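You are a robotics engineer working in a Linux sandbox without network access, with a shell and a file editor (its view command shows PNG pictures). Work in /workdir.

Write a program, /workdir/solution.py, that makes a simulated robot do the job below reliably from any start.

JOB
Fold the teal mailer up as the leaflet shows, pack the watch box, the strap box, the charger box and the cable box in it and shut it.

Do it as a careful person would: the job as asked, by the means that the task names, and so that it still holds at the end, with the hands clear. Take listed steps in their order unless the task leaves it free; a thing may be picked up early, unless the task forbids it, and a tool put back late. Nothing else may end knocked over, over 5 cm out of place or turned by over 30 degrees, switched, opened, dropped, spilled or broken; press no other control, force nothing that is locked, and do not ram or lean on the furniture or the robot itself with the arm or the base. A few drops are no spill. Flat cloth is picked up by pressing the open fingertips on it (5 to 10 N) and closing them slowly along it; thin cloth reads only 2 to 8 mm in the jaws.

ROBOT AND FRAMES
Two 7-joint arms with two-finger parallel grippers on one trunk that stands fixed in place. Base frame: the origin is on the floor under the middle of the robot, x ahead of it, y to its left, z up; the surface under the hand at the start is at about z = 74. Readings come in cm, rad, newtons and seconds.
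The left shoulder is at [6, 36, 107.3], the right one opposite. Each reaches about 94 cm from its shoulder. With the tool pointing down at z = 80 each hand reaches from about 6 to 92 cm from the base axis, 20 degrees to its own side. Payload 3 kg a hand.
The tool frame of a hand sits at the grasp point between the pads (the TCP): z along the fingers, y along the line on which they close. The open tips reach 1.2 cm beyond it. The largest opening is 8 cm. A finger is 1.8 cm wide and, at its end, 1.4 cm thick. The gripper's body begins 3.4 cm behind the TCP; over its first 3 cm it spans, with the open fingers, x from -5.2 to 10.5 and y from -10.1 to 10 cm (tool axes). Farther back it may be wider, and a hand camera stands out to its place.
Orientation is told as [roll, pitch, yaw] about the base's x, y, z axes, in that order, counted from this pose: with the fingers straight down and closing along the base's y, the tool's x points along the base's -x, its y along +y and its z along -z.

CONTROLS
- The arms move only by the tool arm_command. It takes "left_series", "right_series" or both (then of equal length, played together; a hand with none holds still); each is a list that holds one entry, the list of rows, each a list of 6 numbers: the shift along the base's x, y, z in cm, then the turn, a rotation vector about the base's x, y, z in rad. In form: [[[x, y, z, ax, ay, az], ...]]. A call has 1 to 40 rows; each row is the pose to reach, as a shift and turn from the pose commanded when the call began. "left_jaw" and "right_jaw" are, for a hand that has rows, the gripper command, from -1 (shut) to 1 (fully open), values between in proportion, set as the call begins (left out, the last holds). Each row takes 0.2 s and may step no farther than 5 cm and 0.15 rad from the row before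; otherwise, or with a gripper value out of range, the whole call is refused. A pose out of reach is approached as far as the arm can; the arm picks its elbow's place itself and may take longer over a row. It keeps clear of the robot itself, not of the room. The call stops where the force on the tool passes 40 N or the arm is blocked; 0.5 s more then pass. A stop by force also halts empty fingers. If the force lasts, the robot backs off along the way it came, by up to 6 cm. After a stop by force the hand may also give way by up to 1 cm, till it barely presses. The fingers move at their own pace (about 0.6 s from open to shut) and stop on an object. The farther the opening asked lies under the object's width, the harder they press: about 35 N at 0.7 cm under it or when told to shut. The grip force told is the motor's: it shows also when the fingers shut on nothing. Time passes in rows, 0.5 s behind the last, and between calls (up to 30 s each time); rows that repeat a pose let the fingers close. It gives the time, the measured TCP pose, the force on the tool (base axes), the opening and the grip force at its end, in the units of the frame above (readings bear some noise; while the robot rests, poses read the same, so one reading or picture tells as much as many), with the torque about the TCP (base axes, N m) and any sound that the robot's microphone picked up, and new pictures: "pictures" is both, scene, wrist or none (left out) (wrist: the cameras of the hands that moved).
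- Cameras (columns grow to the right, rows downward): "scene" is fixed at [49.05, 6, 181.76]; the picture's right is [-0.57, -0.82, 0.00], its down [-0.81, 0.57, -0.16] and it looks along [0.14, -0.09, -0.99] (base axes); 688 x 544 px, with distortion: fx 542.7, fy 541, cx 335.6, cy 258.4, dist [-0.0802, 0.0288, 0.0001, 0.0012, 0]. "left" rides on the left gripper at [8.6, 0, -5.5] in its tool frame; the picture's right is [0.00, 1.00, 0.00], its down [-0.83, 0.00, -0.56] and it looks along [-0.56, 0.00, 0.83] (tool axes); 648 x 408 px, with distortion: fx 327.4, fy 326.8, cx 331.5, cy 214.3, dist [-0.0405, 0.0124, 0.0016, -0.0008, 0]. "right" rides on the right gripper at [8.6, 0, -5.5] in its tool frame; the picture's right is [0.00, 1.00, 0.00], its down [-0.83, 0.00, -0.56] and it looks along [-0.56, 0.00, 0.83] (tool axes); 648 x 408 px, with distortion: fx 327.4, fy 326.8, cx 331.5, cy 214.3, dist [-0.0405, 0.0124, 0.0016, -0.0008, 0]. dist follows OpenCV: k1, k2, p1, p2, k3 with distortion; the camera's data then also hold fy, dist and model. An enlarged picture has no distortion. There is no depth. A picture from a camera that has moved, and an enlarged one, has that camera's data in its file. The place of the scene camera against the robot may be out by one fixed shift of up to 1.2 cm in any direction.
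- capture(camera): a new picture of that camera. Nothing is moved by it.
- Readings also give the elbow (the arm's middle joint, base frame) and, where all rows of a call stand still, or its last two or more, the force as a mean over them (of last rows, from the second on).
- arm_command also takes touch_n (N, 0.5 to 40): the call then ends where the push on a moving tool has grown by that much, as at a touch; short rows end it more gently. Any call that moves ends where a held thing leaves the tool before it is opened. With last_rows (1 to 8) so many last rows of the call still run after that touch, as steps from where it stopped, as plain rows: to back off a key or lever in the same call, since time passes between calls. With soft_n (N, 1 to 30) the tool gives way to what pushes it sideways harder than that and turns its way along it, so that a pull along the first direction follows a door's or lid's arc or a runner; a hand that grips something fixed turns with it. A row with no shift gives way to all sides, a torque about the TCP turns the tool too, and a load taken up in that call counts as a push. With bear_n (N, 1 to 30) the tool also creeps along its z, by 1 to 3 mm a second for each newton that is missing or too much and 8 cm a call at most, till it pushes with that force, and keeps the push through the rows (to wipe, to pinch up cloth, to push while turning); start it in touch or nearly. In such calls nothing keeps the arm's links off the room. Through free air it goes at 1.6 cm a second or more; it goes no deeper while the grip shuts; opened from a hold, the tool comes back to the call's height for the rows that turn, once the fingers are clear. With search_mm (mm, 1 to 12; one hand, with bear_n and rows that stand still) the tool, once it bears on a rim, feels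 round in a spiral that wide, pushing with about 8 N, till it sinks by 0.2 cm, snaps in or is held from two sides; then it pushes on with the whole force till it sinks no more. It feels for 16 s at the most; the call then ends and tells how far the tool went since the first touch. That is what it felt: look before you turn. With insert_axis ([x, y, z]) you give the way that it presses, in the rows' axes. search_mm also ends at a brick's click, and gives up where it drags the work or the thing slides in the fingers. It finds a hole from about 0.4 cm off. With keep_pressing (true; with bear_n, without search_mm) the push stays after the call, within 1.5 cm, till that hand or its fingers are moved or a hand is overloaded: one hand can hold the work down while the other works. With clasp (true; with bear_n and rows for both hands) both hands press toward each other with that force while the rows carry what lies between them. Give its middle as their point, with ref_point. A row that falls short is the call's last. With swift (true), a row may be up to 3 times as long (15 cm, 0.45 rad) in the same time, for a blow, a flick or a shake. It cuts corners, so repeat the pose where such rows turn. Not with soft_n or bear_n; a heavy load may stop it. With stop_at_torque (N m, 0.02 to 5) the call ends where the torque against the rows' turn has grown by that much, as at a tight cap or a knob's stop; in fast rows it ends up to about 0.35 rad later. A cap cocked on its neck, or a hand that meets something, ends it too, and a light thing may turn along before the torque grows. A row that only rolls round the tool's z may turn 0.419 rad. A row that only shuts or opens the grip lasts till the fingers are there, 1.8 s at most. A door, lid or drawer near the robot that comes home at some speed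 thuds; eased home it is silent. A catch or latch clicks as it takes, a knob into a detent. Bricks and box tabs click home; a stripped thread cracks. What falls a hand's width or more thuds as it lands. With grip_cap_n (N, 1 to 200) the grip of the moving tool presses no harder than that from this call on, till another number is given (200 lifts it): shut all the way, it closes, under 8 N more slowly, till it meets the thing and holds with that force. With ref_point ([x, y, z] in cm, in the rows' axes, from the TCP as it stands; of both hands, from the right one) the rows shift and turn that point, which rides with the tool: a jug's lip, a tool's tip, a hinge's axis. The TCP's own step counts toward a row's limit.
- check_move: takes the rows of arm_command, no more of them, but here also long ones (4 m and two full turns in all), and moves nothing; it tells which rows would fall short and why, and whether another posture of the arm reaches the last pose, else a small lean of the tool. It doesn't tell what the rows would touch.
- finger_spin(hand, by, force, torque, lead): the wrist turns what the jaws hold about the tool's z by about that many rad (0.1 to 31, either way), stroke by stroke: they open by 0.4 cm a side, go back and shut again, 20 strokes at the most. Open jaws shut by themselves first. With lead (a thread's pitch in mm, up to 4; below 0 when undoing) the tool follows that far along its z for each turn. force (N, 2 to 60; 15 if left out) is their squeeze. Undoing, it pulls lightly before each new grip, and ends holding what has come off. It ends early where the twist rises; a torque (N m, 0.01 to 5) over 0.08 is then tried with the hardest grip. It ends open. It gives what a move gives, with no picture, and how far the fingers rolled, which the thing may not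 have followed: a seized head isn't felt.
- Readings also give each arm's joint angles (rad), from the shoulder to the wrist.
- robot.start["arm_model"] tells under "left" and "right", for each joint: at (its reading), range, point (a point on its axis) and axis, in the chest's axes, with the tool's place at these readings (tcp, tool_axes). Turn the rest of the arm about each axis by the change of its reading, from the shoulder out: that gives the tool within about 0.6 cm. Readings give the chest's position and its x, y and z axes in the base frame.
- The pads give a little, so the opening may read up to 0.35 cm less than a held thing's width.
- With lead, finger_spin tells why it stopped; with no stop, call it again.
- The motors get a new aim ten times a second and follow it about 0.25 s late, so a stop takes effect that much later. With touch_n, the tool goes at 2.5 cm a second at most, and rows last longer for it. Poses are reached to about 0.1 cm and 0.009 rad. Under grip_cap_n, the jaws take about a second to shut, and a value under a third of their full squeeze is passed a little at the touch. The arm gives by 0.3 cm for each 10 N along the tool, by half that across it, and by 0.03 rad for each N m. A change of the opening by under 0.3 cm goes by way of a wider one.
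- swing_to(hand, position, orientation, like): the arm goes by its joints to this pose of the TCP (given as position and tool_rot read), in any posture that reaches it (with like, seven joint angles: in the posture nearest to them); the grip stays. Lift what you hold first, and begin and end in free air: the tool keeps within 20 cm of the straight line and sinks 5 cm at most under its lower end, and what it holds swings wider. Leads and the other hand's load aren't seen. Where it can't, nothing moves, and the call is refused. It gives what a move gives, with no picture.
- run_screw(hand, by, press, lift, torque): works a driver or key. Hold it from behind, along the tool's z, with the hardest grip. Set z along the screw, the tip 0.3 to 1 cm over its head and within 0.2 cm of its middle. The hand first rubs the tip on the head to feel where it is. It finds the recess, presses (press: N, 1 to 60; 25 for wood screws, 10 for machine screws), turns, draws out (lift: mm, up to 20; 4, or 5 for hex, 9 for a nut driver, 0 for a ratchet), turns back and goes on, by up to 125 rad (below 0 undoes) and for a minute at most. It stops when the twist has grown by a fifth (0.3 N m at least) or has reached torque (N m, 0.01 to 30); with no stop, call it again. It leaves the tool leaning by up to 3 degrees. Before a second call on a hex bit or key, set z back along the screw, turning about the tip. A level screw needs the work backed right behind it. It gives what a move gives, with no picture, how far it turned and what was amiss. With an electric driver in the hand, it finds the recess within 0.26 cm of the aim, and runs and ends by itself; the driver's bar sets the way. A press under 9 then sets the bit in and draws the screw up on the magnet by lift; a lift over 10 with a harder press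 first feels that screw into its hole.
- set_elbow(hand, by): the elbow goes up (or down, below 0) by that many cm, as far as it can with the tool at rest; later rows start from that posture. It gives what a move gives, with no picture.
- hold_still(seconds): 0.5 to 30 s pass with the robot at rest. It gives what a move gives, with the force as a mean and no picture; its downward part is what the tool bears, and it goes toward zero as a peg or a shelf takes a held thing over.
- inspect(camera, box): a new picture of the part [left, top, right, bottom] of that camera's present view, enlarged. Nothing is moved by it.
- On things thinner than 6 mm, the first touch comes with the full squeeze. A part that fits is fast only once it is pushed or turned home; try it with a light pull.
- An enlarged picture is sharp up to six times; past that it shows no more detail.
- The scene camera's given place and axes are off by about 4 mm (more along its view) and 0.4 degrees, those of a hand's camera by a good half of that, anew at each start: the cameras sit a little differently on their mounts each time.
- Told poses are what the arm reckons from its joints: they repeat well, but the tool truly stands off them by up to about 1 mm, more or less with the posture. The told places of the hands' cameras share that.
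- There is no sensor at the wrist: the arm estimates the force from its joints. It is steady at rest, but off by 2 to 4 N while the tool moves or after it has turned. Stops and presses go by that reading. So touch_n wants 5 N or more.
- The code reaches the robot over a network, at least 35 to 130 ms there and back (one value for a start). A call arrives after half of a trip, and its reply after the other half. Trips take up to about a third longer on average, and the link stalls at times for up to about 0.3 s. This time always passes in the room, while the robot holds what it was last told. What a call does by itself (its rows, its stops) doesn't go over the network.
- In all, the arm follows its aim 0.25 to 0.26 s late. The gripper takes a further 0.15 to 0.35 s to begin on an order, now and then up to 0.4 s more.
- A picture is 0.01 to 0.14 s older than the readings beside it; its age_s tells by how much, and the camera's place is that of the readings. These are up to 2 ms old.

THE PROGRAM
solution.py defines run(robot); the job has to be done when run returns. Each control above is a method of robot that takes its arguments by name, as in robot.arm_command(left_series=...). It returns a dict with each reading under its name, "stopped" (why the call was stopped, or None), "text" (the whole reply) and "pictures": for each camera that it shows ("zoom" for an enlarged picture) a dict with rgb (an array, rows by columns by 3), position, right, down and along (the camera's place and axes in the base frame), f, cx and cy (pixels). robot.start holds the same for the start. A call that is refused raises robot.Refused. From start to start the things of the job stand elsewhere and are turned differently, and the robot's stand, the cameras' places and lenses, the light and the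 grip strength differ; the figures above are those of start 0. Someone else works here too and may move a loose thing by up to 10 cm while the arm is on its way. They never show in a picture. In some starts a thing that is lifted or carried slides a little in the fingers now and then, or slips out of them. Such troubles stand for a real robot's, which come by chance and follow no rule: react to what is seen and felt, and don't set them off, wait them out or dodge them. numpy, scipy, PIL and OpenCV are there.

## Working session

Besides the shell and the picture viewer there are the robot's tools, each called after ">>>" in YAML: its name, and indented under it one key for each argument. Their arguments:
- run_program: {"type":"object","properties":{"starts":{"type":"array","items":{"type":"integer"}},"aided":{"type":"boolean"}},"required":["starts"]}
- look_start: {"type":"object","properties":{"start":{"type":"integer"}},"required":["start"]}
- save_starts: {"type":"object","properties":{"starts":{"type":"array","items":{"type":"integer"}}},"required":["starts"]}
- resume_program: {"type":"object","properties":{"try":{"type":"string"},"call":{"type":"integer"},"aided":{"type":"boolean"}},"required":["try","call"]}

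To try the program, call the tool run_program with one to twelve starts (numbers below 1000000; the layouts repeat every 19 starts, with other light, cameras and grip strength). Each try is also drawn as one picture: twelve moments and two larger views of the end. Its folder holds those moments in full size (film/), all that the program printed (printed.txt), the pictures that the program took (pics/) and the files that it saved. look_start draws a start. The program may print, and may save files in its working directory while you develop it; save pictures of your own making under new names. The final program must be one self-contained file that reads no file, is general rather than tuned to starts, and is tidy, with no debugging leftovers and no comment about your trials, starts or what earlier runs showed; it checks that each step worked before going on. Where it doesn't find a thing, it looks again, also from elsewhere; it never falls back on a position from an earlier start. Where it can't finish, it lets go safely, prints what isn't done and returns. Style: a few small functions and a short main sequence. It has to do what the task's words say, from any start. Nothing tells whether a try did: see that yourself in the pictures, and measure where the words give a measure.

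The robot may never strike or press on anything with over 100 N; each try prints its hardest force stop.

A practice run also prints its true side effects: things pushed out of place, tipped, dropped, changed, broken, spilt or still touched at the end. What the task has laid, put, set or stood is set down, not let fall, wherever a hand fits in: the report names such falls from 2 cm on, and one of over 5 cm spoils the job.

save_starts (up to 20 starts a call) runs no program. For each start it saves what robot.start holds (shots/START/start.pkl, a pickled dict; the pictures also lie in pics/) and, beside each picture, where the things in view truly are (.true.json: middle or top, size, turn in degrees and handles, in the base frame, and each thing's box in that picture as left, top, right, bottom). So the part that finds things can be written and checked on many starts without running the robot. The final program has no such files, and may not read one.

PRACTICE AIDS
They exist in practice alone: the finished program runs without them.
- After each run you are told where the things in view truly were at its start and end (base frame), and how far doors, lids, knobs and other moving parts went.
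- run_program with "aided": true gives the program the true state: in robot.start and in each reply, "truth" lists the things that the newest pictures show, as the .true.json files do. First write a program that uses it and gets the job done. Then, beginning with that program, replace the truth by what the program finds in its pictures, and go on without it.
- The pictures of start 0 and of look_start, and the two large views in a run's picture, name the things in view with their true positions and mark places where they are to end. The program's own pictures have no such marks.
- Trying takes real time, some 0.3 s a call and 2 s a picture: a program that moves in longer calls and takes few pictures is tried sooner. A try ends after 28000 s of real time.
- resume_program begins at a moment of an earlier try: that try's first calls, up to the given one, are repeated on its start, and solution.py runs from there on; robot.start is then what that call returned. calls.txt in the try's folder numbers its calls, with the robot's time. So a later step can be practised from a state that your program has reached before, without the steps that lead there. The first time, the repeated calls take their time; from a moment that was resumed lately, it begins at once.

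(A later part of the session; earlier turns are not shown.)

```bash
cd /workdir; cat dev/c3.py
```

```text
# ---------------------------------------------------------------- the small boxes

def box_grip(name, x, y, yaw, h):
    """The hand's pose for the box that lies there, leaning toward the shoulder if it is far."""
    yaw = wrap(yaw, 90) if name == 'charger box' else wrap(yaw + 45 * SIDE[h], 180) - 45 * SIDE[h]
    return A([x, y, TABLE + BOXES[name][2] - 1 + TIP]), hand(yaw)


def holds(rig, h, name):
    return abs(rig.width(h) - BOXES[name][1] + .15) < .5


def pick(rig, scene, name):
    """Lifts the box from the table, after a close look at it, and tells with which hand."""
    box = scene.find_box(name)
    h = 'left' if box.origin[1] > 0 else 'right'
    for _ in range(4):
        rig.travel({h: up(box_grip(name, *box.values, h), 11)}, top=14, jaw=BOXES[name][1] + 2.2)
        before, box = box, scene.box_in([rig.view(h)], name)
        if not box:
            break
        if np.linalg.norm(box.origin - before.origin) < 2:
            grip = box_grip(name, *box.values, h)
            rig.travel({h: up(grip, 2.5)}, top=11)
            rig.move(h, grip, step=1.2)
            rig.move(h, grip, hold=5, jaw=0)
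            if holds(rig, h, name):
                rig.move(h, up(grip, 3), step=1.5)
            if holds(rig, h, name):
                return h
            break
    raise Trouble(f'the {name} was not gripped')


def set_down(rig, h, name, pose):
    """Lowers the box to the pose and leaves it there."""
    rig.move(h, pose, step=1.2)
    if not holds(rig, h, name):
        raise Trouble(f'the {name} slipped')
    rig.move(h, pose, hold=4, jaw=BOXES[name][1] + .5)
    rig.move(h, up(pose, 7), step=2)


def footprint(name, M):
    faces = mailer_faces({}, Z) if name == 'mailer' else box_faces(BOXES[name])[:1]
    return [M.point(face) for face in faces]


def park(rig, scene, name, lane):
    """Moves the box to the nearest bare spot beside the lane."""
    box, (length, width, _) = scene.find_box(name), BOXES[name]
    room = np.ones((int((length + 2) * SCALE), int((width + 4) * SCALE)))
    bare = scene.bare_table() | morph(paint(footprint(name, box)), cv2.MORPH_DILATE, 4)
    spots = GRID[(cv2.erode(np.uint8(bare & ~lane), room) > 0) & (GRID[..., 1] * box.origin[1] > 0)]
    if not len(spots):
        raise Trouble(f'there is no room to put the {name} aside')
    x, y, _ = spots[np.argmin(np.linalg.norm(spots - box.origin, axis=1))]
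    h = pick(rig, scene, name)
    spot = box_grip(name, x, y, 0, h)
    rig.go({h: rig.route(h, up(spot, 3), 5.5)}, step=2.5)
    set_down(rig, h, name, up(spot, .1))


# For each box: the places of the hand in the mailer, the last being where it lets go; its turn and lean; the height of the box's bed.
# On its way the cable box pushes the strap box forward, which makes room for the charger box.
PLACES = {'strap box': ([(-.7, 0, 3.75)], 90, 7, CARD),
          'cable box': ([(3.1, 0, 3.15), (.9, 0, 3.15), (1.6, 0, 3.15), (2.1, -2.9, 3.15)], 0, 4, CARD),
          'charger box': ([(2.4, 2.9, 3.15)], 0, 4, CARD),
          'watch box': ([(.6, 0, 4.6)], 90, 11, CARD + 1.8)}


def pack(rig, scene, name):
    M, (stops, yaw, lean, _) = frame(scene.mailer), PLACES[name]
    h = pick(rig, scene, name)
    s, (x, y, _) = SIDE[h], stops[0]
    R = hand(-yaw * s, -lean)
    over = [M.pose(p, R) for p in ((-2.5, 17 * s, 10), (-2.5, y, 10), (x, y, 9.5))]
    rig.go({h: rig.route(h, M.pose([-2.5, 22 * s, 6.5], R), 5.5) + over}, step=2.5)
    if not holds(rig, h, name):
        raise Trouble(f'the {name} slipped')
    rig.move(h, [M.pose(p, R) for p in stops], step=1.2)
    set_down(rig, h, name, rig.aim[h])


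def is_packed(scene, name):
    box = scene.box_in(scene.views, name, PLACES[name][3])
    return box and (abs(frame(scene.mailer).local(box.origin)[:2]) < [4.5, 6]).all()


# ---------------------------------------------------------------- sliding the flat blank

HUB = A([5., 0, 0])
DRAG_SPOTS = [((0, 18.5), (0, -18.5)), ((24.8, 0), (-8.3, 0)), ((18, 10.6), (-8.3, -11.3)), ((18, -10.6), (-8.3, 11.3))]


def blend(M, goal, shift, spin):
    """The frame whose hub and turn have come these shares of the way from M to the goal."""
    yaw = M.yaw + spin * wrap(goal.yaw - M.yaw)
    return Frame(*(M.point(HUB) + shift * (goal.point(HUB) - M.point(HUB)) - turn(Z, yaw) @ HUB)[:2], yaw)


def edge_place(scene):
    """Where the blank's front wall hangs over the table's edge, so that a finger gets under it."""
    return Frame(np.clip(51, scene.edge + 5, scene.edge + 7.5), -6, -10)


def work_place(scene):
    return Frame(max(58, scene.edge + 8), 0, 0)


def tracks(M, goal, spots):
    """The ways that the two pressed spots take from M to the goal."""
    return {h: A([blend(M, goal, u, u).point([*spot, CARD]) for u in arc(0, 1, 9)]) for h, spot in zip(SIDE, spots)}


def next_stroke(scene, M):
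    """The goal and the spots to press for the longest stroke toward the edge; large turns are made in the middle of the table."""
    goal = edge_place(scene)
    if abs(wrap(goal.yaw - M.yaw)) > 45:
        goal = Frame(scene.edge + 13, scene.left_end - 43, goal.yaw)

    def worth(share, spots):
        left, right = tracks(M, blend(M, goal, 1, share), spots).values()
        room = min(left[:, 0].min() - scene.edge - 2, right[:, 0].min() - scene.edge - 2, (left - right)[:, 1].min() - 22,
                   77 - np.hypot(*(left[:, :2] - [6, 36]).T).max(), 77 - np.hypot(*(right[:, :2] - [6, -36]).T).max())
        return 10 * min(room, 0) + 10 * share + .1 * room

    share, spots = max(((share, spots[::way]) for spots in DRAG_SPOTS for way in (1, -1) for share in arc(.1, 1, 10)), key=lambda s: worth(*s))
    return blend(M, goal, 1, share), spots


def at_edge(scene, M):
    x, y, _ = edge_place(scene).local(M.origin)
    return -1.2 < x < .7 and abs(y) < 2 and abs(wrap(M.yaw - edge_place(scene).yaw)) < 4


def lane(scene):
    """The part of the table that the blank and the fingers will need."""
    places, work = [frame(scene.mailer)], work_place(scene)
    while not at_edge(scene, places[-1]) and len(places) < 9:
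        places.append(next_stroke(scene, places[-1])[0])
    sweep = [blend(a, b, u, u) for a, b in zip(places, places[1:] + [work]) for u in arc(0, 1, 8)]
    hands = work.point([(-12, 18, 0), (24, 18, 0), (24, -18, 0), (-12, -18, 0)])
    return morph(paint([face for M in sweep for face in footprint('mailer', M)] + [hands]), cv2.MORPH_DILATE, 6)


def lowest_corner(R, gap=0):
    """The corner or edge of the fingertips (tool frame) that meets the table first."""
    corners = A([[x, y, TIP] for x in (-.9, .9) for y in (-1.4 - gap / 2, 1.4 + gap / 2)])
    return corners[corners @ R[2] < (corners @ R[2]).min() + .02].mean(0)


def drag(rig, scene):
    """Presses a fingertip of each hand lightly on the blank and slides it one stroke on."""
    M, turns = frame(scene.mailer), {h: hand(-83 * s, -8, 14 * s) for h, s in SIDE.items()}
    paths = {h: [(p - turns[h] @ lowest_corner(turns[h]) - .3 * Z, turns[h]) for p in track]
             for h, track in tracks(M, *next_stroke(scene, M)).items()}
    rig.travel({h: up(path[0], 1.8) for h, path in paths.items()}, top=12, jaw=0)
    rig.go({h: path[0] for h, path in paths.items()}, step=1)
    rig.go({h: path[1:] for h, path in paths.items()}, step=.8)
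    rig.go({h: up(path[-1], 3) for h, path in paths.items()}, step=2)
    rig.go({h: up(path[-1], 24) for h, path in paths.items()})


def bring_to_edge(rig, scene):
    """Clears the way and slides the blank until its front wall hangs over the table's edge."""
    for _ in range(16):
        way = lane(scene)
        blocking = [name for name in BOXES if (paint(footprint(name, scene.find_box(name))) & way).sum() > 2 * SCALE ** 2]
        if blocking:
            attempt(rig, park, rig, scene, blocking[0], way)
        elif at_edge(scene, frame(scene.mailer)):
            return
        else:
            attempt(rig, drag, rig, scene)
        scene.find_mailer()
    raise Trouble('the blank did not come to the edge of the table')


# ---------------------------------------------------------------- front and back wall

def bear_down(rig, h, pose, force):
    """Sets the fingertips down at the pose and keeps them pressing."""
    rig.move(h, up(pose, .25), step=.7)
    rig.move(h, rig.aim[h], hold=6, bear_n=force, insert_axis=[0, 0, -1], keep_pressing=True)


def hold_down(rig, h, M, spot, R, force, gap=0):
    pose = M.pose([*spot, CARD], R, lowest_corner(R, gap))
    rig.travel({h: up(pose, 3)}, top=12, jaw=gap)
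    bear_down(rig, h, pose, force)


def edge_pose(M, hinge, reach, a, depth, feed):
    """The left finger's side against the front edge of a part that stands at a, its tip depth below that edge."""
    edge = [hinge - reach * cosd(a) - MID * sind(a) + feed, 3, reach * sind(a) + MID * (1 - cosd(a))]
    return M.pose(edge, hand(0, -20), (-.9, 0, TIP - depth))


def crease_back(rig, scene):
    """Lifts the base against the back wall, so that the lid's far edge comes to stand off the table."""
    M = frame(scene.mailer)

    def lift(a, feed=.4):
        return edge_pose(M, HX, 2 * HX + WALL, a, 2.6, feed)

    hold_down(rig, 'right', M, (7, -1), hand(0, 20, -10), 13)
    rig.travel({'left': up(lift(0, -1), 4)}, top=8, jaw=0)
    rig.move('left', [lift(0, -1), lift(0)], step=1.5)
    rig.move('left', [lift(a) for a in arc(0, 42, 8)], step=2)
    rig.move('left', [lift(a, feed) for a, feed in ((34, .3), (26, 0), (20, -1.5), (20, -4))], step=2)
    rig.move('right', up(rig.aim['right'], 1.8), step=.3)


def fold_front(rig, scene):
    M = frame(scene.mailer)

    def push(a, feed=.5):
        if a <= 70:
            return edge_pose(M, -HX, WALL, a, np.interp(a, [30, 70], [2.6, 1.1]), feed)
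        spot = [-HX - 4.7 * cosd(a) + (feed - MID) * sind(a), 3, MID + 4.7 * sind(a) + (.4 * feed - MID) * cosd(a)]
        return M.pose(spot, hand(0, -np.interp(a, [70, 120], [20, 30])), (-.9, 0, TIP))

    hold_down(rig, 'right', M, (-1.3, -2), hand(0, 45, -8), 16)
    rig.travel({'left': up(push(0, -1), 4)}, top=8, jaw=0)
    rig.move('left', [push(0, -1), push(0)], step=1.5)
    rig.move('left', [push(a) for a in arc(0, 70, 8)], step=1)
    rig.move('left', [push(a) for a in arc(80, 140, 7)], step=1)
    rig.wait(6)
    rig.move('left', [push(a, 0) for a in arc(130, 80)] + [push(70, -2), up(push(70, -2), 5)], step=1.5)


def fold_back(rig, scene):
    """Raises the lid by its far edge and then, ever nearer to the crease, bends the back wall over.

    The lid's own crease must stay stiff. So the finger slides up the edge as it lifts, which keeps the lid
    from buckling, and it begins its way down the lid while it eases off.
    """
    M, start = frame(scene.mailer), np.clip(scene.mailer['tilt'] + scene.mailer['back'], 9, 80)

    def lift(a, feed=0):
        R = hand(0, *np.interp(a, [30, 60], [1, 0]) * A([-2, -5]))
        edge = [HX - feed, 1, MID] + turn(Y, -a) @ [21.93, 0, -MID]
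        return M.pose(edge, R, (.9, 0, TIP - np.interp(a, [13, 45, 90], [3, 1.7, 1.3])))

    def push(a, r, lean):
        return M.pose([HX, 1, MID] + turn(Y, -a) @ [r, 0, -MID], hand(0, lean), (.9, 0, TIP))

    hold_down(rig, 'left', M, (0, 18), hand(-90, 0, 16), 15, gap=6.5)
    rig.travel({'right': up(lift(start, -1.2), 3)}, top=22 * sind(start) + 5, jaw=0)
    rig.move('right', [lift(start, -1.2), lift(start, .1)], step=1.5)
    rig.move('right', [lift(a, .1) for a in arc(start, 90, 12)[1:]], step=2)
    rig.move('right', [push(99, 20.7, 3), push(108, 20.8, 8), push(118, 20.9, 15)], step=2)
    rig.move('right', [push(108, 18, 30), push(103, 14, 45)], step=2)
    rig.move('right', [push(112, 11, 45), push(122, 8, 42), push(135, 5.5, 30)], step=2)
    rig.move('right', [push(145, 5, 25), push(152, 5, 18)], step=1)
    rig.wait(6)
    rig.move('right', [push(135, 6.5, 30), push(120, 11, 35), push(105, 17, 20), push(90, 20, 3), lift(72, -1), up(lift(72, -1), 4)], step=3)


# ---------------------------------------------------------------- ears and side walls

def front_grip(M, s, y=6.2):
    return M.pose([-HX, y * s, 4.5], hand(-90 * s, 0, (1.3 + 10 * y / 3) * s))


def take_front(rig, scene, h, y=6.2):
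    """Pinches the front wall, slides the mailer to the place of work and holds it there."""
    M, goal, s = frame(scene.mailer), work_place(scene), SIDE[h]
    rig.travel({h: away(front_grip(M, s, y), 5)}, jaw=4.5)
    rig.move(h, front_grip(M, s, y), step=2)
    rig.move(h, rig.aim[h], hold=3, jaw=0)
    if not .05 < rig.width(h) < 1:
        raise Trouble('the front wall was not gripped')
    if np.linalg.norm(M.origin - goal.origin) > 1 or abs(wrap(M.yaw - goal.yaw)) > 3:
        rig.move(h, [up(front_grip(blend(M, goal, u, u), s, y), .1) for u in arc(0, 1)], step=1.5)
        M = goal
        scene.mailer.update(zip(('x', 'y', 'yaw'), M.values))
    rig.move(h, up(front_grip(M, s, y), -.25), step=1)
    return M


def contact(R, way, low=-1.4, high=1.4):
    """The place (tool frame) where a fingertip that spans low to high in y meets a plane ahead of it."""
    points = A([[x, y, z] for x in (-.9, .9) for y in (low, high) for z in (0, TIP)])
    weight = np.exp(points @ R.T @ way / .12)
    return weight @ points / weight.sum()


def ear_pose(M, s, end, a, gap=0):
    """The finger that has turned the ear on side s of the front (end = -1) or back (end = 1) wall by a."""
    along, normal = A([-end * sind(a), s * cosd(a), 0]), A([-end * cosd(a), -s * sind(a), 0])
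    spot = A([end * HX, 9 * s, 3]) + (4 + .15 * end) * along - MID * normal
    if end < 0:
        R = hand(s * np.interp(a, [100, 150], [0, 25]), 0, 15 * s)
        return M.pose(spot, R, contact(R, normal))
    yaw, x, y = (np.interp(a, [0, 70, 132], v) for v in ([145, 93, 10], [30, 8, -22], [17, 35, 30]))
    R = hand(-s * yaw, x, s * y)
    return M.pose(spot, R, contact(R, normal, s * gap / 2, s * (gap / 2 + 1.4)))


def fold_ears(rig, scene, h):
    M, s = take_front(rig, scene, OTHER[h]), SIDE[h]
    rig.travel({h: away(ear_pose(M, s, 1, -32, 7.6), 9)}, jaw=7.6)
    rig.move(h, ear_pose(M, s, 1, -32, 7.6), step=2)
    rig.move(h, [ear_pose(M, s, 1, a, 7.6) for a in arc(-15, 40, 5)], step=1.5)
    rig.move(h, [ear_pose(M, s, 1, a, 2.5) for a in arc(55, 132, 7)], step=1.5, jaw=2.5)
    rig.wait(6)
    rig.move(h, [ear_pose(M, s, 1, a, 2.5) for a in arc(120, 60, 5)] + [away(ear_pose(M, s, 1, 60, 2.5), 7)], step=2)
    rig.travel({h: ear_pose(M, s, -1, -28)}, top=10, jaw=0)
    rig.move(h, [ear_pose(M, s, -1, a) for a in arc(-10, 146, 12)], step=1.5)
    rig.wait(6)
    rig.move(h, [ear_pose(M, s, -1, a) for a in arc(130, 70, 5)] + [up(ear_pose(M, s, -1, 70), 5)], step=2)


def tipped(M, pose, s, a):
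    """The pose when the mailer is lifted a little and tipped about the edge of its base opposite to side s."""
    R, pivot = turn(M.R @ X, s * a), M.point([0, -s * HY, 0])
    return pivot + R @ (pose[0] - pivot) + (.11 * a - .25) * Z, R @ pose[1]


def lift_pose(M, s, a, tip=0, feed=.5):
    """The finger's side under the free edge of the side panel that stands at a while the base is tipped."""
    u = np.clip((a - 48) / 22, 0, 1)
    R = hand(-90 * s * (1 - u), 0, s * (28 - 8 * u))
    side = np.clip(4 * R.T @ [0, -s, 0], -1, 1) * [.9, 1.4, 0] + [0, 0, TIP - 2.6 + 1.1 * u]
    edge = [-.8 * u, s * (2 * HY * cosd(tip) - HY + 12.08 * cosd(a) + MID * sind(a) - feed), 2 * HY * sind(tip) + 12.08 * sind(a)]
    return M.pose(edge, R, side)


def side_pose(M, s, y, z, gap, inset=0, lean=0):
    """The tip of the inner finger at y and z, across the side wall; inset is counted from its pad."""
    return M.pose([-.8, s * y, z], hand(0, 0, lean * s), (0, -s * (gap / 2 + inset), TIP))


def raise_side(rig, M, h):
    """Tips the mailer so that the finger gets under the side panel, and raises that."""
    s, holder = SIDE[h], OTHER[h]
    grip = front_grip(M, -s)
    rig.travel({h: lift_pose(M, s, 7, 10, -2.5)}, jaw=0)
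    rig.move(holder, [tipped(M, grip, s, a) for a in arc(0, 11, 3)], step=1)
    rig.move(h, lift_pose(M, s, 7, 10), step=1)
    rig.move(h, [lift_pose(M, s, a, 10) for a in (16, 25)], step=1)
    rig.go({holder: [tipped(M, grip, s, tip) for tip in (7, 3.5, 0)],
            h: [lift_pose(M, s, a, tip) for a, tip in ((33, 7), (41, 3.5), (48, 0))]}, step=1)
    rig.move(h, [lift_pose(M, s, a) for a in arc(52, 70)], step=1.5)
    rig.move(h, [side_pose(M, s, HY + 10.6 * cosd(a) - .2, 10.6 * sind(a), 0, 1.4, 20) for a in (80, 90)], step=1.5)


def press_rim(rig, M, h, y, gap, done):
    """Presses on the top of the side wall with the palm, which takes its time to give, until done."""
    for _ in range(10):
        rig.move(h, side_pose(M, SIDE[h], y, min(rig.height(h) - TIP, 1.9) - 1.4, gap), step=.4, hold=10)
        if done():
            return True


def fold_side(rig, scene, h):
    """Raises the side wall, rolls its lining over the ears and presses the tabs into their slots."""
    M, s = take_front(rig, scene, OTHER[h]), SIDE[h]
    raise_side(rig, M, h)
    rig.move(h, [side_pose(M, s, HY - 4.7 * sind(b) + MID * cosd(b) - .3, WALL + MID + 4.7 * cosd(b) + MID * sind(b), 4.6, 1.4, 20 - b / 3.5)
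                 for b in arc(25, 70, 4)], step=1.5, jaw=4.6)
    rig.move(h, [side_pose(M, s, y, z, 4.6) for y, z in ((5.2, 6.5), (5.2, 3.6), (6.5, 2.3))], step=1)
    press_rim(rig, M, h, 6.5, 4.6, lambda: rig.height(h) < 2.9)
    rig.move(h, [side_pose(M, s, 6.5, 2, 4.6), side_pose(M, s, 7.6, 2, 2.4)], step=1, jaw=2.4)
    rig.move(h, side_pose(M, s, 8.52, 2, .92), step=1, hold=6, jaw=.8)
    press_rim(rig, M, h, 8.52, .92, lambda: 'click' in str(rig.last.get('heard')))
    rig.move(h, side_pose(M, s, 7.6, 1.7, 2.8), hold=3, jaw=3.5)
    press_rim(rig, M, h, 7.6, 2.8, lambda: rig.height(h) < 2.72)
    rig.move(h, up(rig.aim[h], 7))


# ---------------------------------------------------------------- the lid

def wing_pose(M, s, a):
    """The front finger that has turned the lid's wing by a; the rear finger stays behind the lid."""
    along, normal = A([-sind(a), s * cosd(a), 0]), A([-cosd(a), -s * sind(a), 0])
    R = hand(-90 * s, 0, 72 * s)
    return M.pose(A([HX + .3, 8.2 * s, 11.3]) + 3.9 * along - MID * normal, R, contact(R, normal, -3.25 * s, -4.65 * s))


def fold_wing(rig, scene, h):
    """Turns the wing round and squeezes it against the upright lid."""
    M, s = take_front(rig, scene, OTHER[h], 6.2 if h == 'right' else 2.6), SIDE[h]
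    rig.travel({h: away(wing_pose(M, s, -30), 6)}, jaw=6.5)
    rig.move(h, wing_pose(M, s, -30), step=2)
    rig.move(h, [wing_pose(M, s, a) for a in arc(-10, 135, 12)], step=1.5)
    rig.move(h, M.pose([HX, 5.3 * s, 11.3], hand(-90 * s, 0, 72 * s), (0, 0, TIP)), step=1.5, hold=4, jaw=1.05)
    rig.wait(5)
    rig.move(h, [wing_pose(M, s, a) for a in arc(135, 80, 4)] + [away(wing_pose(M, s, 80), 7)], step=1.5, jaw=6.5)


def open_lid(rig, scene):
    """Lays the lid back by its flap, which is kept upright and so gets its bend too."""
    M = take_front(rig, scene, 'right', 2.6)

    def grip(a, tilt=0):
        T = turn(Y, -tilt)
        return M.pose(A([HX + .3 + 10.9 * sind(a), 4.3, WALL + MID + 10.9 * cosd(a)]) + 2.5 * T[:, 2], T @ hand(-90, 0, 10))

    rig.travel({'left': away(grip(0), 5)}, top=27, jaw=6)
    rig.move('left', grip(0), step=2)
    rig.move('left', grip(0), hold=4, jaw=0)
    if rig.width('left') < .05:
        raise Trouble('the flap was not gripped')
    rig.move('left', [grip(a, np.interp(a, [0, 15, 104], [0, 12, 0])) for a in arc(5, 104, 11)], step=1.5)
    rig.wait(6)
    rig.move('left', [grip(a) for a in arc(95, 60, 4)], step=1.5)
    rig.move('left', grip(60), hold=3, jaw=6)
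    rig.move('left', away(grip(60), 6))


def on_lid(a, r, flap=0, e=0):
    """The outer face of the lid, shut by a, r from its hinge; or of its flap, bent by flap, e farther on."""
    return A([HX, 0, WALL + MID]) + turn(Y, -a) @ (r * Z + turn(Y, -flap) @ [MID, 0, e])


def shut_lid(rig, scene):
    """Leads the lid over by a finger on its flap, tucks that behind the front wall and presses the lid home."""
    M = frame(scene.mailer)

    def tuck(a):
        flap = np.interp(a, [-55, -40, -15, 10, 64, 71], [59, 80, 106, 122, 122, 114])
        outer = 1.4 * (a + flap < 90)
        R = hand(90, -np.interp(a, [-55, -25, 50, 71], [14, 0, 0, 20]))
        return M.pose(on_lid(a, 10.9, flap, 2.5 + outer), R, (0, 2.2 + outer, TIP))

    def press(a):
        return M.pose(on_lid(a, 8.8), hand(90), (0, -4, TIP))

    hold = M.pose([0, 9.05, 6.1], hand(90, 0, 74), (-.9, 0, TIP))
    rig.travel({'left': (hold[0] + M.R @ [0, 4, 3], hold[1])}, jaw=6)
    rig.move('left', up(hold, 1.2), step=1.2)
    bear_down(rig, 'left', hold, 16)
    rig.travel({'right': (tuck(-55)[0] + M.R @ [2.5, 0, 0], tuck(-55)[1])}, top=24, jaw=4.4)
    rig.move('right', [tuck(a) for a in arc(-55, 50, 12)], step=1.5)
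    rig.move('right', [tuck(a) for a in (54, 59, 64, 67, 71)], step=1)
    rig.move('right', press(68), step=1, jaw=8)
    rig.move('right', [press(a) for a in arc(74, 95, 4)], step=.8)
    rig.wait(5)
    rig.move('right', up(rig.aim['right'], 8), step=1)


# ---------------------------------------------------------------- the job

def attempt(rig, action, *arguments):
    """Tries the action and frees the hands, whether it worked or not."""
    try:
        action(*arguments)
    except Trouble as trouble:
        print(f'{action.__name__}: {trouble}')
    rig.let_go()


def achieve(rig, scene, folds, done, action, *arguments):
    """Repeats the action until a fresh look, which expects the folds at these angles, finds it done."""
    for _ in range(3):
        attempt(rig, action, rig, scene, *arguments)
        scene.find_mailer(folds, sides=bool(folds))
        if done(scene.mailer):
            return
    raise Trouble(f'{" ".join([action.__name__, *arguments])} did not work')


def fold_mailer(rig, scene):
    scene.find_mailer()
    scene.find_table()
    bring_to_edge(rig, scene)
    scene.find_mailer(sides=True)
    achieve(rig, scene, {'tilt': 12, 'back': 1}, lambda m: m['tilt'] + m['back'] > 8, crease_back)
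    achieve(rig, scene, {'front': 81, 'tilt': 12, 'back': 1}, lambda m: m['front'] > 68, fold_front)
    achieve(rig, scene, {'back': 82, 'tilt': 0, 'lid': 0, 'front': 81}, lambda m: m['back'] > 68, fold_back)
    for h in ('right', 'left'):
        ears = {h + ' front ear': 85, h + ' back ear': 75}
        achieve(rig, scene, {**ears, 'front': 85, 'back': 80}, lambda m: min(m[ear] for ear in ears) > 55, fold_ears, h)
    for h in ('left', 'right'):
        scene.mailer.update({h + ' front ear': 90, h + ' back ear': 90})
        side = {h + ' wall': 90, h + ' rim': 85, h + ' lining': 95, 'front': 88, 'back': 86}
        achieve(rig, scene, side, lambda m: m[h + ' wall'] > 80, fold_side, h)
    for h in ('right', 'left'):
        achieve(rig, scene, {h + ' wing': 96, 'lid': 0}, lambda m: m[h + ' wing'] > 80, fold_wing, h)
    achieve(rig, scene, {'lid': -55, 'flap': 59}, lambda m: m['lid'] < -45, open_lid)


def run(robot):
    rig = Rig(robot)
    scene = Scene(rig)
    left_to_do = ['folding the mailer', *(f'packing the {name}' for name in PLACES), 'shutting the mailer']
    try:
        fold_mailer(rig, scene)
        for name in PLACES:
            left_to_do.pop(0)
            achieve(rig, scene, {}, lambda m: is_packed(scene, name), pack, name)
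        left_to_do.pop(0)
        achieve(rig, scene, {'lid': 88, 'flap': 92}, lambda m: m['lid'] > 82, shut_lid)
    except Trouble as trouble:
        print(f'Stopped, as {trouble}. Not done: {", ".join(left_to_do)}.')
```

```bash
cd /workdir; cat dev/dbg.py; cat /tmp/p.py; cat lg.sh; cat lk.py; ls; ls runs | tail -20
```

```text
# ================= dev-only logging
import pickle, sys, time, re
SHORT = {'left':'L','right':'R','inner':'in','outer':'out','wall':'','front':'f','back':'b','ear':'E','lid':'lid','wing':'W','top':'top','tuck':'tuck','flap':''}
class DBG: f = None; n = 0; ang = {}; things = {}; k = 0; mark = ''
def LOG(*a):
    if DBG.f is None: DBG.f = open('log.txt', 'w')
    print(*a, file=DBG.f, flush=True)
def _truth(r):
    t = ''
    for x in r.get('truth') or []:
        if 'now' in x:
            k = ''.join(SHORT.get(w, w) for w in x['name'].split()[2:])
            if abs(x['now'] - DBG.ang.get(k, 0)) > 1.5: t += f"{k}={x['now']:.0f} "; DBG.ang[k] = x['now']
            DBG.things[k] = x['now']
        elif x['name'] == 'teal mailer' or x['name'] in BOXES:
            c = A([*x['centre'], (x['yaw'] or 0) + 90 * (x['name'] in ('teal mailer', 'cable box')), x.get('tilt') or 0]); n = x['name'].split()[0]
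            o = DBG.ang.get(n)
            if o is None or np.abs(c - o)[:3].max() > .25 or abs(wrap(c[3] - o[3])) > 1.5 or abs(c[4] - o[4]) > 2:
                t += f"{n}=({c[0]:.1f},{c[1]:.1f},z{c[2]-TABLE:.1f},{wrap(c[3]):.0f}" + (f",tilt{c[4]:.0f}" if c[4] else '') + ') '; DBG.ang[n] = c
            DBG.things[n] = c
    return t
class Spy:
    def __init__(s, robot): s.r = robot; s.start = robot.start; s.Refused = robot.Refused; s.ref = Frame(0, 0, 0); LOG('start', _truth(robot.start))
    def __getattr__(s, name):
        def call(**kw):
            DBG.n += 1
            fr = sys._getframe(1)
            while fr.f_code.co_name in ('go', 'move', 'travel', 'wait', 'view', '<listcomp>'): fr = fr.f_back
            try: r = getattr(s.r, name)(**kw)
            except s.Refused as e: LOG(f'#{DBG.n} {fr.f_code.co_name}:{fr.f_lineno} REFUSED', str(e)[:200]); raise
            tr = _truth(r); c = DBG.things.get('teal'); M = Frame(c[0], c[1], c[3]) if c is not None else frame(DBG.scene.mailer) if DBG.scene.mailer else Frame(0, 0, 0)
            t = f"#{DBG.n} {fr.f_code.co_name}:{fr.f_lineno} t={r.get('time', 0):.0f}"
            for h in SIDE:
                if h + '_series' in kw and (r[h + '_position'][2] < 100 or 'short by' in r['text']):
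                    t += f" {h[0].upper()} p={np.round(M.local(A(r[h+'_position'])), 2).tolist()} F={np.round(A(r[h+'_force']) @ M.R).astype(int).tolist()}".replace(', ', ',') + (f" w={r[h+'_width']}" if r[h+'_width'] > .02 else '')
            if fr.f_code.co_name in ('hold_down', 'take_front') or name == 'swing_to': t += ' e=' + ','.join(f"{r[h + '_elbow'][1]:.0f}" for h in SIDE)
            if r.get('stopped'): t += ' STOP:' + str(r['stopped'])[:90]
            if r.get('heard'): t += ' HEARD:' + str(r['heard'])
            m = re.findall(r'short by ([\d.]+) cm and ([\d.]+) rad', r['text'])
            if m: t += f' SHORT{max(m)} ' + [l for l in r['text'].split('\n') if 'short by' in l][0][:300] + str([r[h + '_elbow'] for h in SIDE])
            if name != 'capture' or tr: LOG(t, '||', tr)
            return r
        return call
def _save(tag, views, extra):
    DBG.k += 1
    pickle.dump(dict(tag=tag, views=[(v.h, {k: (cv2.imencode('.png', x)[1] if k == 'rgb' else x) for k, x in v.picture.items()}, v.tips) for v in views], truth=dict(DBG.things), **extra), open(f'look{DBG.k:02d}.pkl', 'wb'))
    return DBG.k
_view_init = View.__init__
def _vi(self, h, picture, tips): _view_init(self, h, picture, tips); self.tips = tips
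View.__init__ = _vi
_scene_init = Scene.__init__
def _si(self, rig): _scene_init(self, rig); DBG.scene = self
Scene.__init__ = _si
def _err(v, n, period=360):
    c = DBG.things.get(n)
    return f"({v[0]:.1f},{v[1]:.1f},{wrap(v[2]):.1f})" + ('' if c is None else f" err=({v[0]-c[0]:.2f},{v[1]-c[1]:.2f},{wrap(v[2]-c[3], period):.1f})")
_match = Scene.match
def _m(self, views, folds):
    t0 = time.process_time(); k = _save('mailer', views, dict(mailer=dict(self.mailer), mount=dict(self.mount), folds=folds, edge=getattr(self, 'edge', None), left_end=getattr(self, 'left_end', None), n=DBG.n))
    v, m = _match(self, views, folds)
    LOG(f'@@ look{k} #{DBG.n}', v and _err(frame(v).values, 'teal'), v and ' '.join(f'{k}={v[k]:.0f}' for k in folds), f'miss={m:.2f} {time.process_time()-t0:.1f}s')
    pickle.dump((v, dict(self.mount), getattr(self, 'edge', None), getattr(self, 'left_end', None)), open(f'state{DBG.n:03d}.pkl', 'wb'))
    return v, m
Scene.match = _m
_ft = Scene.find_table
def _f(self): _ft(self); LOG(f'@@ table edge={self.edge:.1f} left={self.left_end:.1f}')
Scene.find_table = _f
_bi = Scene.box_in
def _b(self, views, name, floor=0):
    b = _bi(self, views, name, floor); k = _save(name, views, dict(mount=dict(self.mount))) if len(views) == 1 else ''
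    s = f"{name} " + (_err(b.values, name.split()[0], 90 if name == 'charger box' else 180) if b else 'NONE')
    if len(views) == 1 or floor or not b or DBG.k < 2: LOG(f'@@ box{k}', s)
    return b
Scene.box_in = _b
_print = print
def print(*a, **k):
    if 'file' not in k: LOG('@@ PRINT', *a)
    _print(*a, **k)
_run = run
def run(robot):
    t0 = time.time()
    try: (resume if 'resume' in globals() else _run)(Spy(robot))
    finally: LOG(f'@@ END real {time.time()-t0:.0f}s', {k: (round(v) if np.isscalar(v) else np.round(v, 1).tolist()) for k, v in DBG.things.items()})

def restore(robot, run, n):
    """dev: scene state as saved by an earlier run"""
    rig = Rig(robot); scene = Scene(rig)
    scene.mailer, scene.mount, scene.edge, scene.left_end = run
    DBG.n = n
    return rig, scene
import sys; sys.path.insert(0,'/workdir')
from lk import *
import json,time
ims=[]
for i in range(19):
    d=pickle.load(open(f'/workdir/shots/{i}/start.pkl','rb')); T={}
    for f in glob.glob(f'/workdir/shots/{i}/pics/*.true.json'): T.update({t['name']:t for t in json.load(open(f))['things']})
    p=d['pictures']['scene']; v=View('left',p,A(p['position'])+A(p['along'])*10+A(p['down'])*6)
    S=Scene(None); S.edge=table_end(v,0,39,56,(-30,34)); S.left_end=table_end(v,1,30,62,(S.edge+2,S.edge+50))
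    t=T['teal mailer']; S.mailer=dict(x=t['centre'][0],y=t['centre'][1],yaw=t['yaw']+90)
    B={n:Frame(*T[n]['centre'][:2],T[n]['yaw']+90*(n=='cable box')) for n in BOXES}
    t0=time.time(); way=lane(S); s=f'{i} edge {S.edge:.1f} left {S.left_end:.1f} {time.time()-t0:.1f}s '
    im=np.zeros((*way.shape,3),np.uint8); table=(GRID[...,0]>S.edge+1)&(GRID[...,0]<S.edge+40)&(GRID[...,1]<S.left_end-1)&(GRID[...,1]>S.left_end-85)
    im[table]=(80,120,160); im[way]//=2; im[way]+=40; im[paint(footprint('mailer',frame(S.mailer)))]=(140,140,30)
    for n in BOXES:
        fp=paint(footprint(n,B[n])); im[fp]=255
        if (fp&way).sum()>2*36:
            length,width,_=BOXES[n]; room=np.ones((int((length+2)*SCALE),int((width+4)*SCALE)))
            bare=table&~paint([f for m in BOXES if m!=n for f in footprint(m,B[m])])
            spots=GRID[(cv2.erode(np.uint8(bare&~way),room)>0)&(GRID[...,1]*B[n].origin[1]>0)]
            if not len(spots): s+=f'{n[:2]}:NONE '; continue
            x,y,_=spots[np.argmin(np.linalg.norm(spots-B[n].origin,axis=1))]; B[n]=Frame(x,y,0); s+=f'{n[:2]}:{x:.0f},{y:.0f} '; im[paint(footprint(n,B[n]))]=(0,0,255)
    M=frame(S.mailer); s+='| '
    while not at_edge(S,M) and len(s)<200: M=next_stroke(S,M)[0]; s+=f'{wrap(M.yaw):.0f} '
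    print(s); ims.append(cv2.putText(cv2.resize(np.ascontiguousarray(im[:420][::-1,::-1]),None,fx=.4,fy=.4),str(i),(2,20),0,.7,(0,255,255),2))
grid(ims,5)
# usage: lg.sh RUNGLOB [grep pattern] [width]
for d in $(ls -d /workdir/runs/$1*); do echo $d; grep -E "${2:-.}" $d/log.txt | grep -vE '^#[0-9]+ (survey|side_views|let_go|straighten):[0-9]+ t=[0-9]+ (e=[-0-9,]+ )?\|\| $' | cut -c1-${3:-200}; done
import sys,pickle,glob; sys.path.insert(0,'/workdir')
from final import *
def load(run,k):
    d=pickle.load(open(glob.glob(f'/workdir/runs/{run}*/look{int(k):02d}.pkl')[0],'rb'))
    d['V']=[View(h,{**p,'rgb':cv2.imdecode(p['rgb'],1)},t) for h,p,t in d['views']]
    return d
def draw(v,name,values,box=None,zoom=1,masks=True):
    col,row,_=v.pixels(GRID); im=cv2.remap(v.picture['rgb'][:,:,::-1].copy(),col,row,cv2.INTER_LINEAR); im[~v.seen]//=3
    th,rest=v.sort(name)
    im=cv2.resize(im,None,fx=zoom,fy=zoom,interpolation=cv2.INTER_LINEAR)
    if masks:
        for m,c in ((th,(0,255,255)),(v.seen&~th&~rest,(255,0,255))):
            cs,_=cv2.findContours(cv2.resize(np.uint8(m),None,fx=zoom,fy=zoom,interpolation=cv2.INTER_NEAREST),cv2.RETR_LIST,cv2.CHAIN_APPROX_NONE); cv2.drawContours(im,cs,-1,c,1)
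    if values:
        for f in outlines(v,name,values): cv2.polylines(im,[np.int32((cell(f)[:,::-1]+.5)*zoom*16-8)],True,(0,0,255),1,cv2.LINE_AA,4)
    if box:
        a,b=np.int32(cell(A([box[0],box[2]]))*zoom),np.int32(cell(A([box[1],box[3]]))*zoom); im=im[max(a[0],0):b[0],max(a[1],0):b[1]]
    return np.ascontiguousarray(im[::-1,::-1])
def grid(ims,cols):
    ims=ims+[ims[0]*0]*(-len(ims)%cols); cv2.imwrite('/workdir/view/a.png',np.vstack([np.hstack(ims[i:i+cols]) for i in range(0,len(ims),cols)]))
__pycache__
dev
final.py
lg.sh
lk.py
mk.sh
mont.py
pics
runs
shots
solution.py
start0
tools.py
view
040_start13
041_start13
042_start13
043_start13
044_start13
045_start13
046_start13
047_start13
048_start13
049_start13
050_start13
051_start13
053_start13
054_start0
054_start13
054_start9
055_start0
056_start10
056_start13
056_start17
```

```bash
cd /workdir; python3 /tmp/p.py
```

```text
0 edge 44.3 left 46.8 0.1s ca:58,-34 | -10 
1 edge 44.0 left 37.2 0.2s wa:53,29 ch:64,-43 ca:48,-38 | -127 -45 -17 -10 
2 edge 44.7 left 47.7 0.2s ca:75,-27 | 42 -10 -10 
3 edge 49.5 left 42.0 0.4s wa:60,29 | -154 -96 -53 -23 -22 -20 -19 -19 -18 -17 -10 
4 edge 44.3 left 47.2 0.2s wa:62,34 st:75,32 ch:59,-33 | 90 10 -10 
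5 edge 43.5 left 46.2 0.1s wa:63,34 st:75,32 ch:77,-26 | -10 -10 
6 edge 44.2 left 43.7 0.1s | -10 
7 edge 44.7 left 43.3 0.1s ca:62,-33 | -10 
8 edge 43.7 left 47.3 0.1s ch:61,-32 ca:77,-25 | -10 
9 edge 43.7 left 46.8 0.2s ch:80,-25 | -145 -91 -10 -10 
10 edge 43.5 left 47.3 0.1s ch:69,-30 | -10 
11 edge 43.2 left 42.5 0.1s wa:50,29 st:77,24 | -10 
12 edge 44.8 left 48.0 0.1s ch:79,-25 | -10 
13 edge 43.7 left 42.2 0.1s | -10 
14 edge 44.8 left 47.7 0.1s ch:61,-32 | -10 
15 edge 43.8 left 51.7 0.1s ch:76,-27 ca:81,-25 | -10 
16 edge 44.2 left 43.0 0.1s wa:60,29 | -10 
17 edge 43.2 left 52.0 0.2s wa:61,45 ch:77,-26 ca:NONE | -93 -10 -10 
18 edge 43.8 left 46.7 0.1s ca:77,-25 | -10 
```

View /workdir/view/a.png

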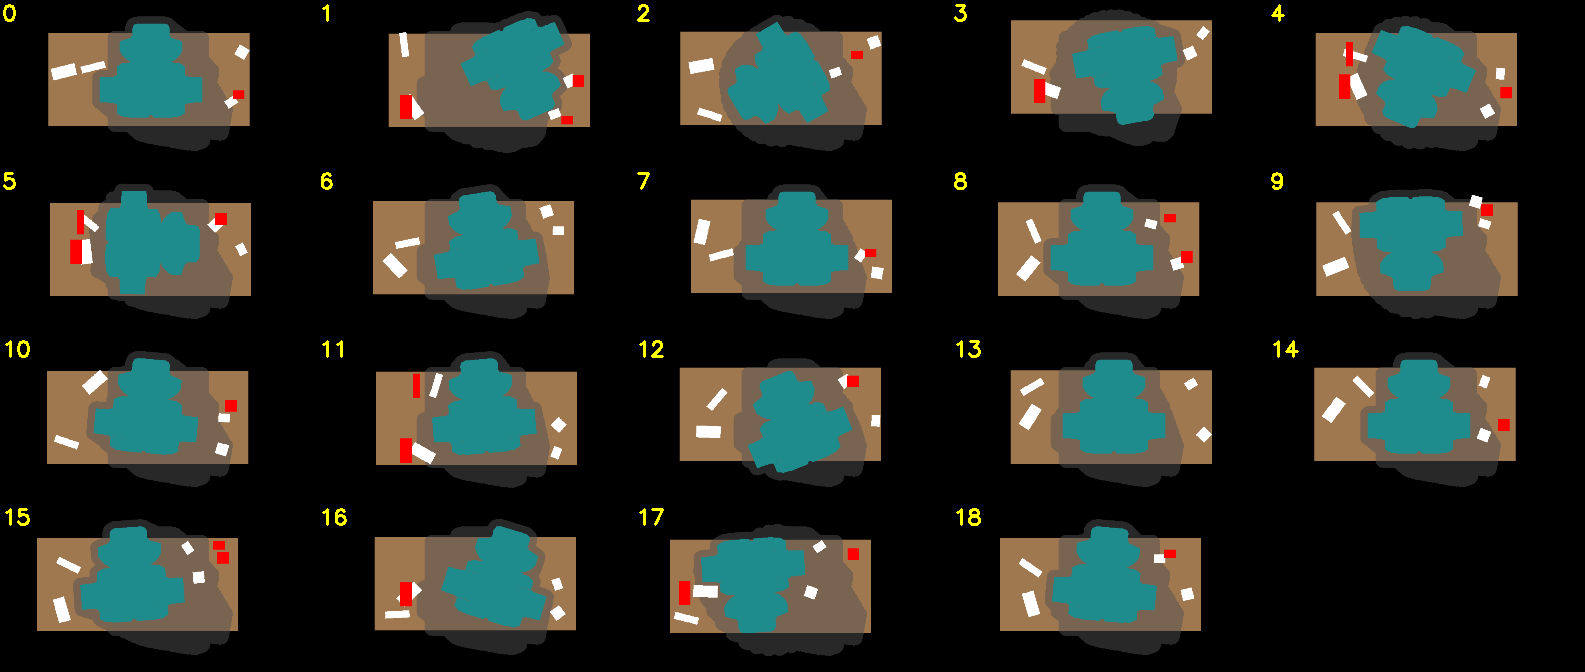

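```bash
cd /workdir; ls shots/17/pics; python3 -c "
import cv2,numpy as np,glob
ims=[cv2.imread(glob.glob(f'shots/{i}/pics/*scene.png')[0]) for i in (17,3)]
cv2.imwrite('view/b.png',np.hstack(ims))"
```

```text
000_left.json
000_left.png
000_left.true.json
000_right.json
000_right.png
000_right.true.json
000_scene.json
000_scene.png
000_scene.true.json
```

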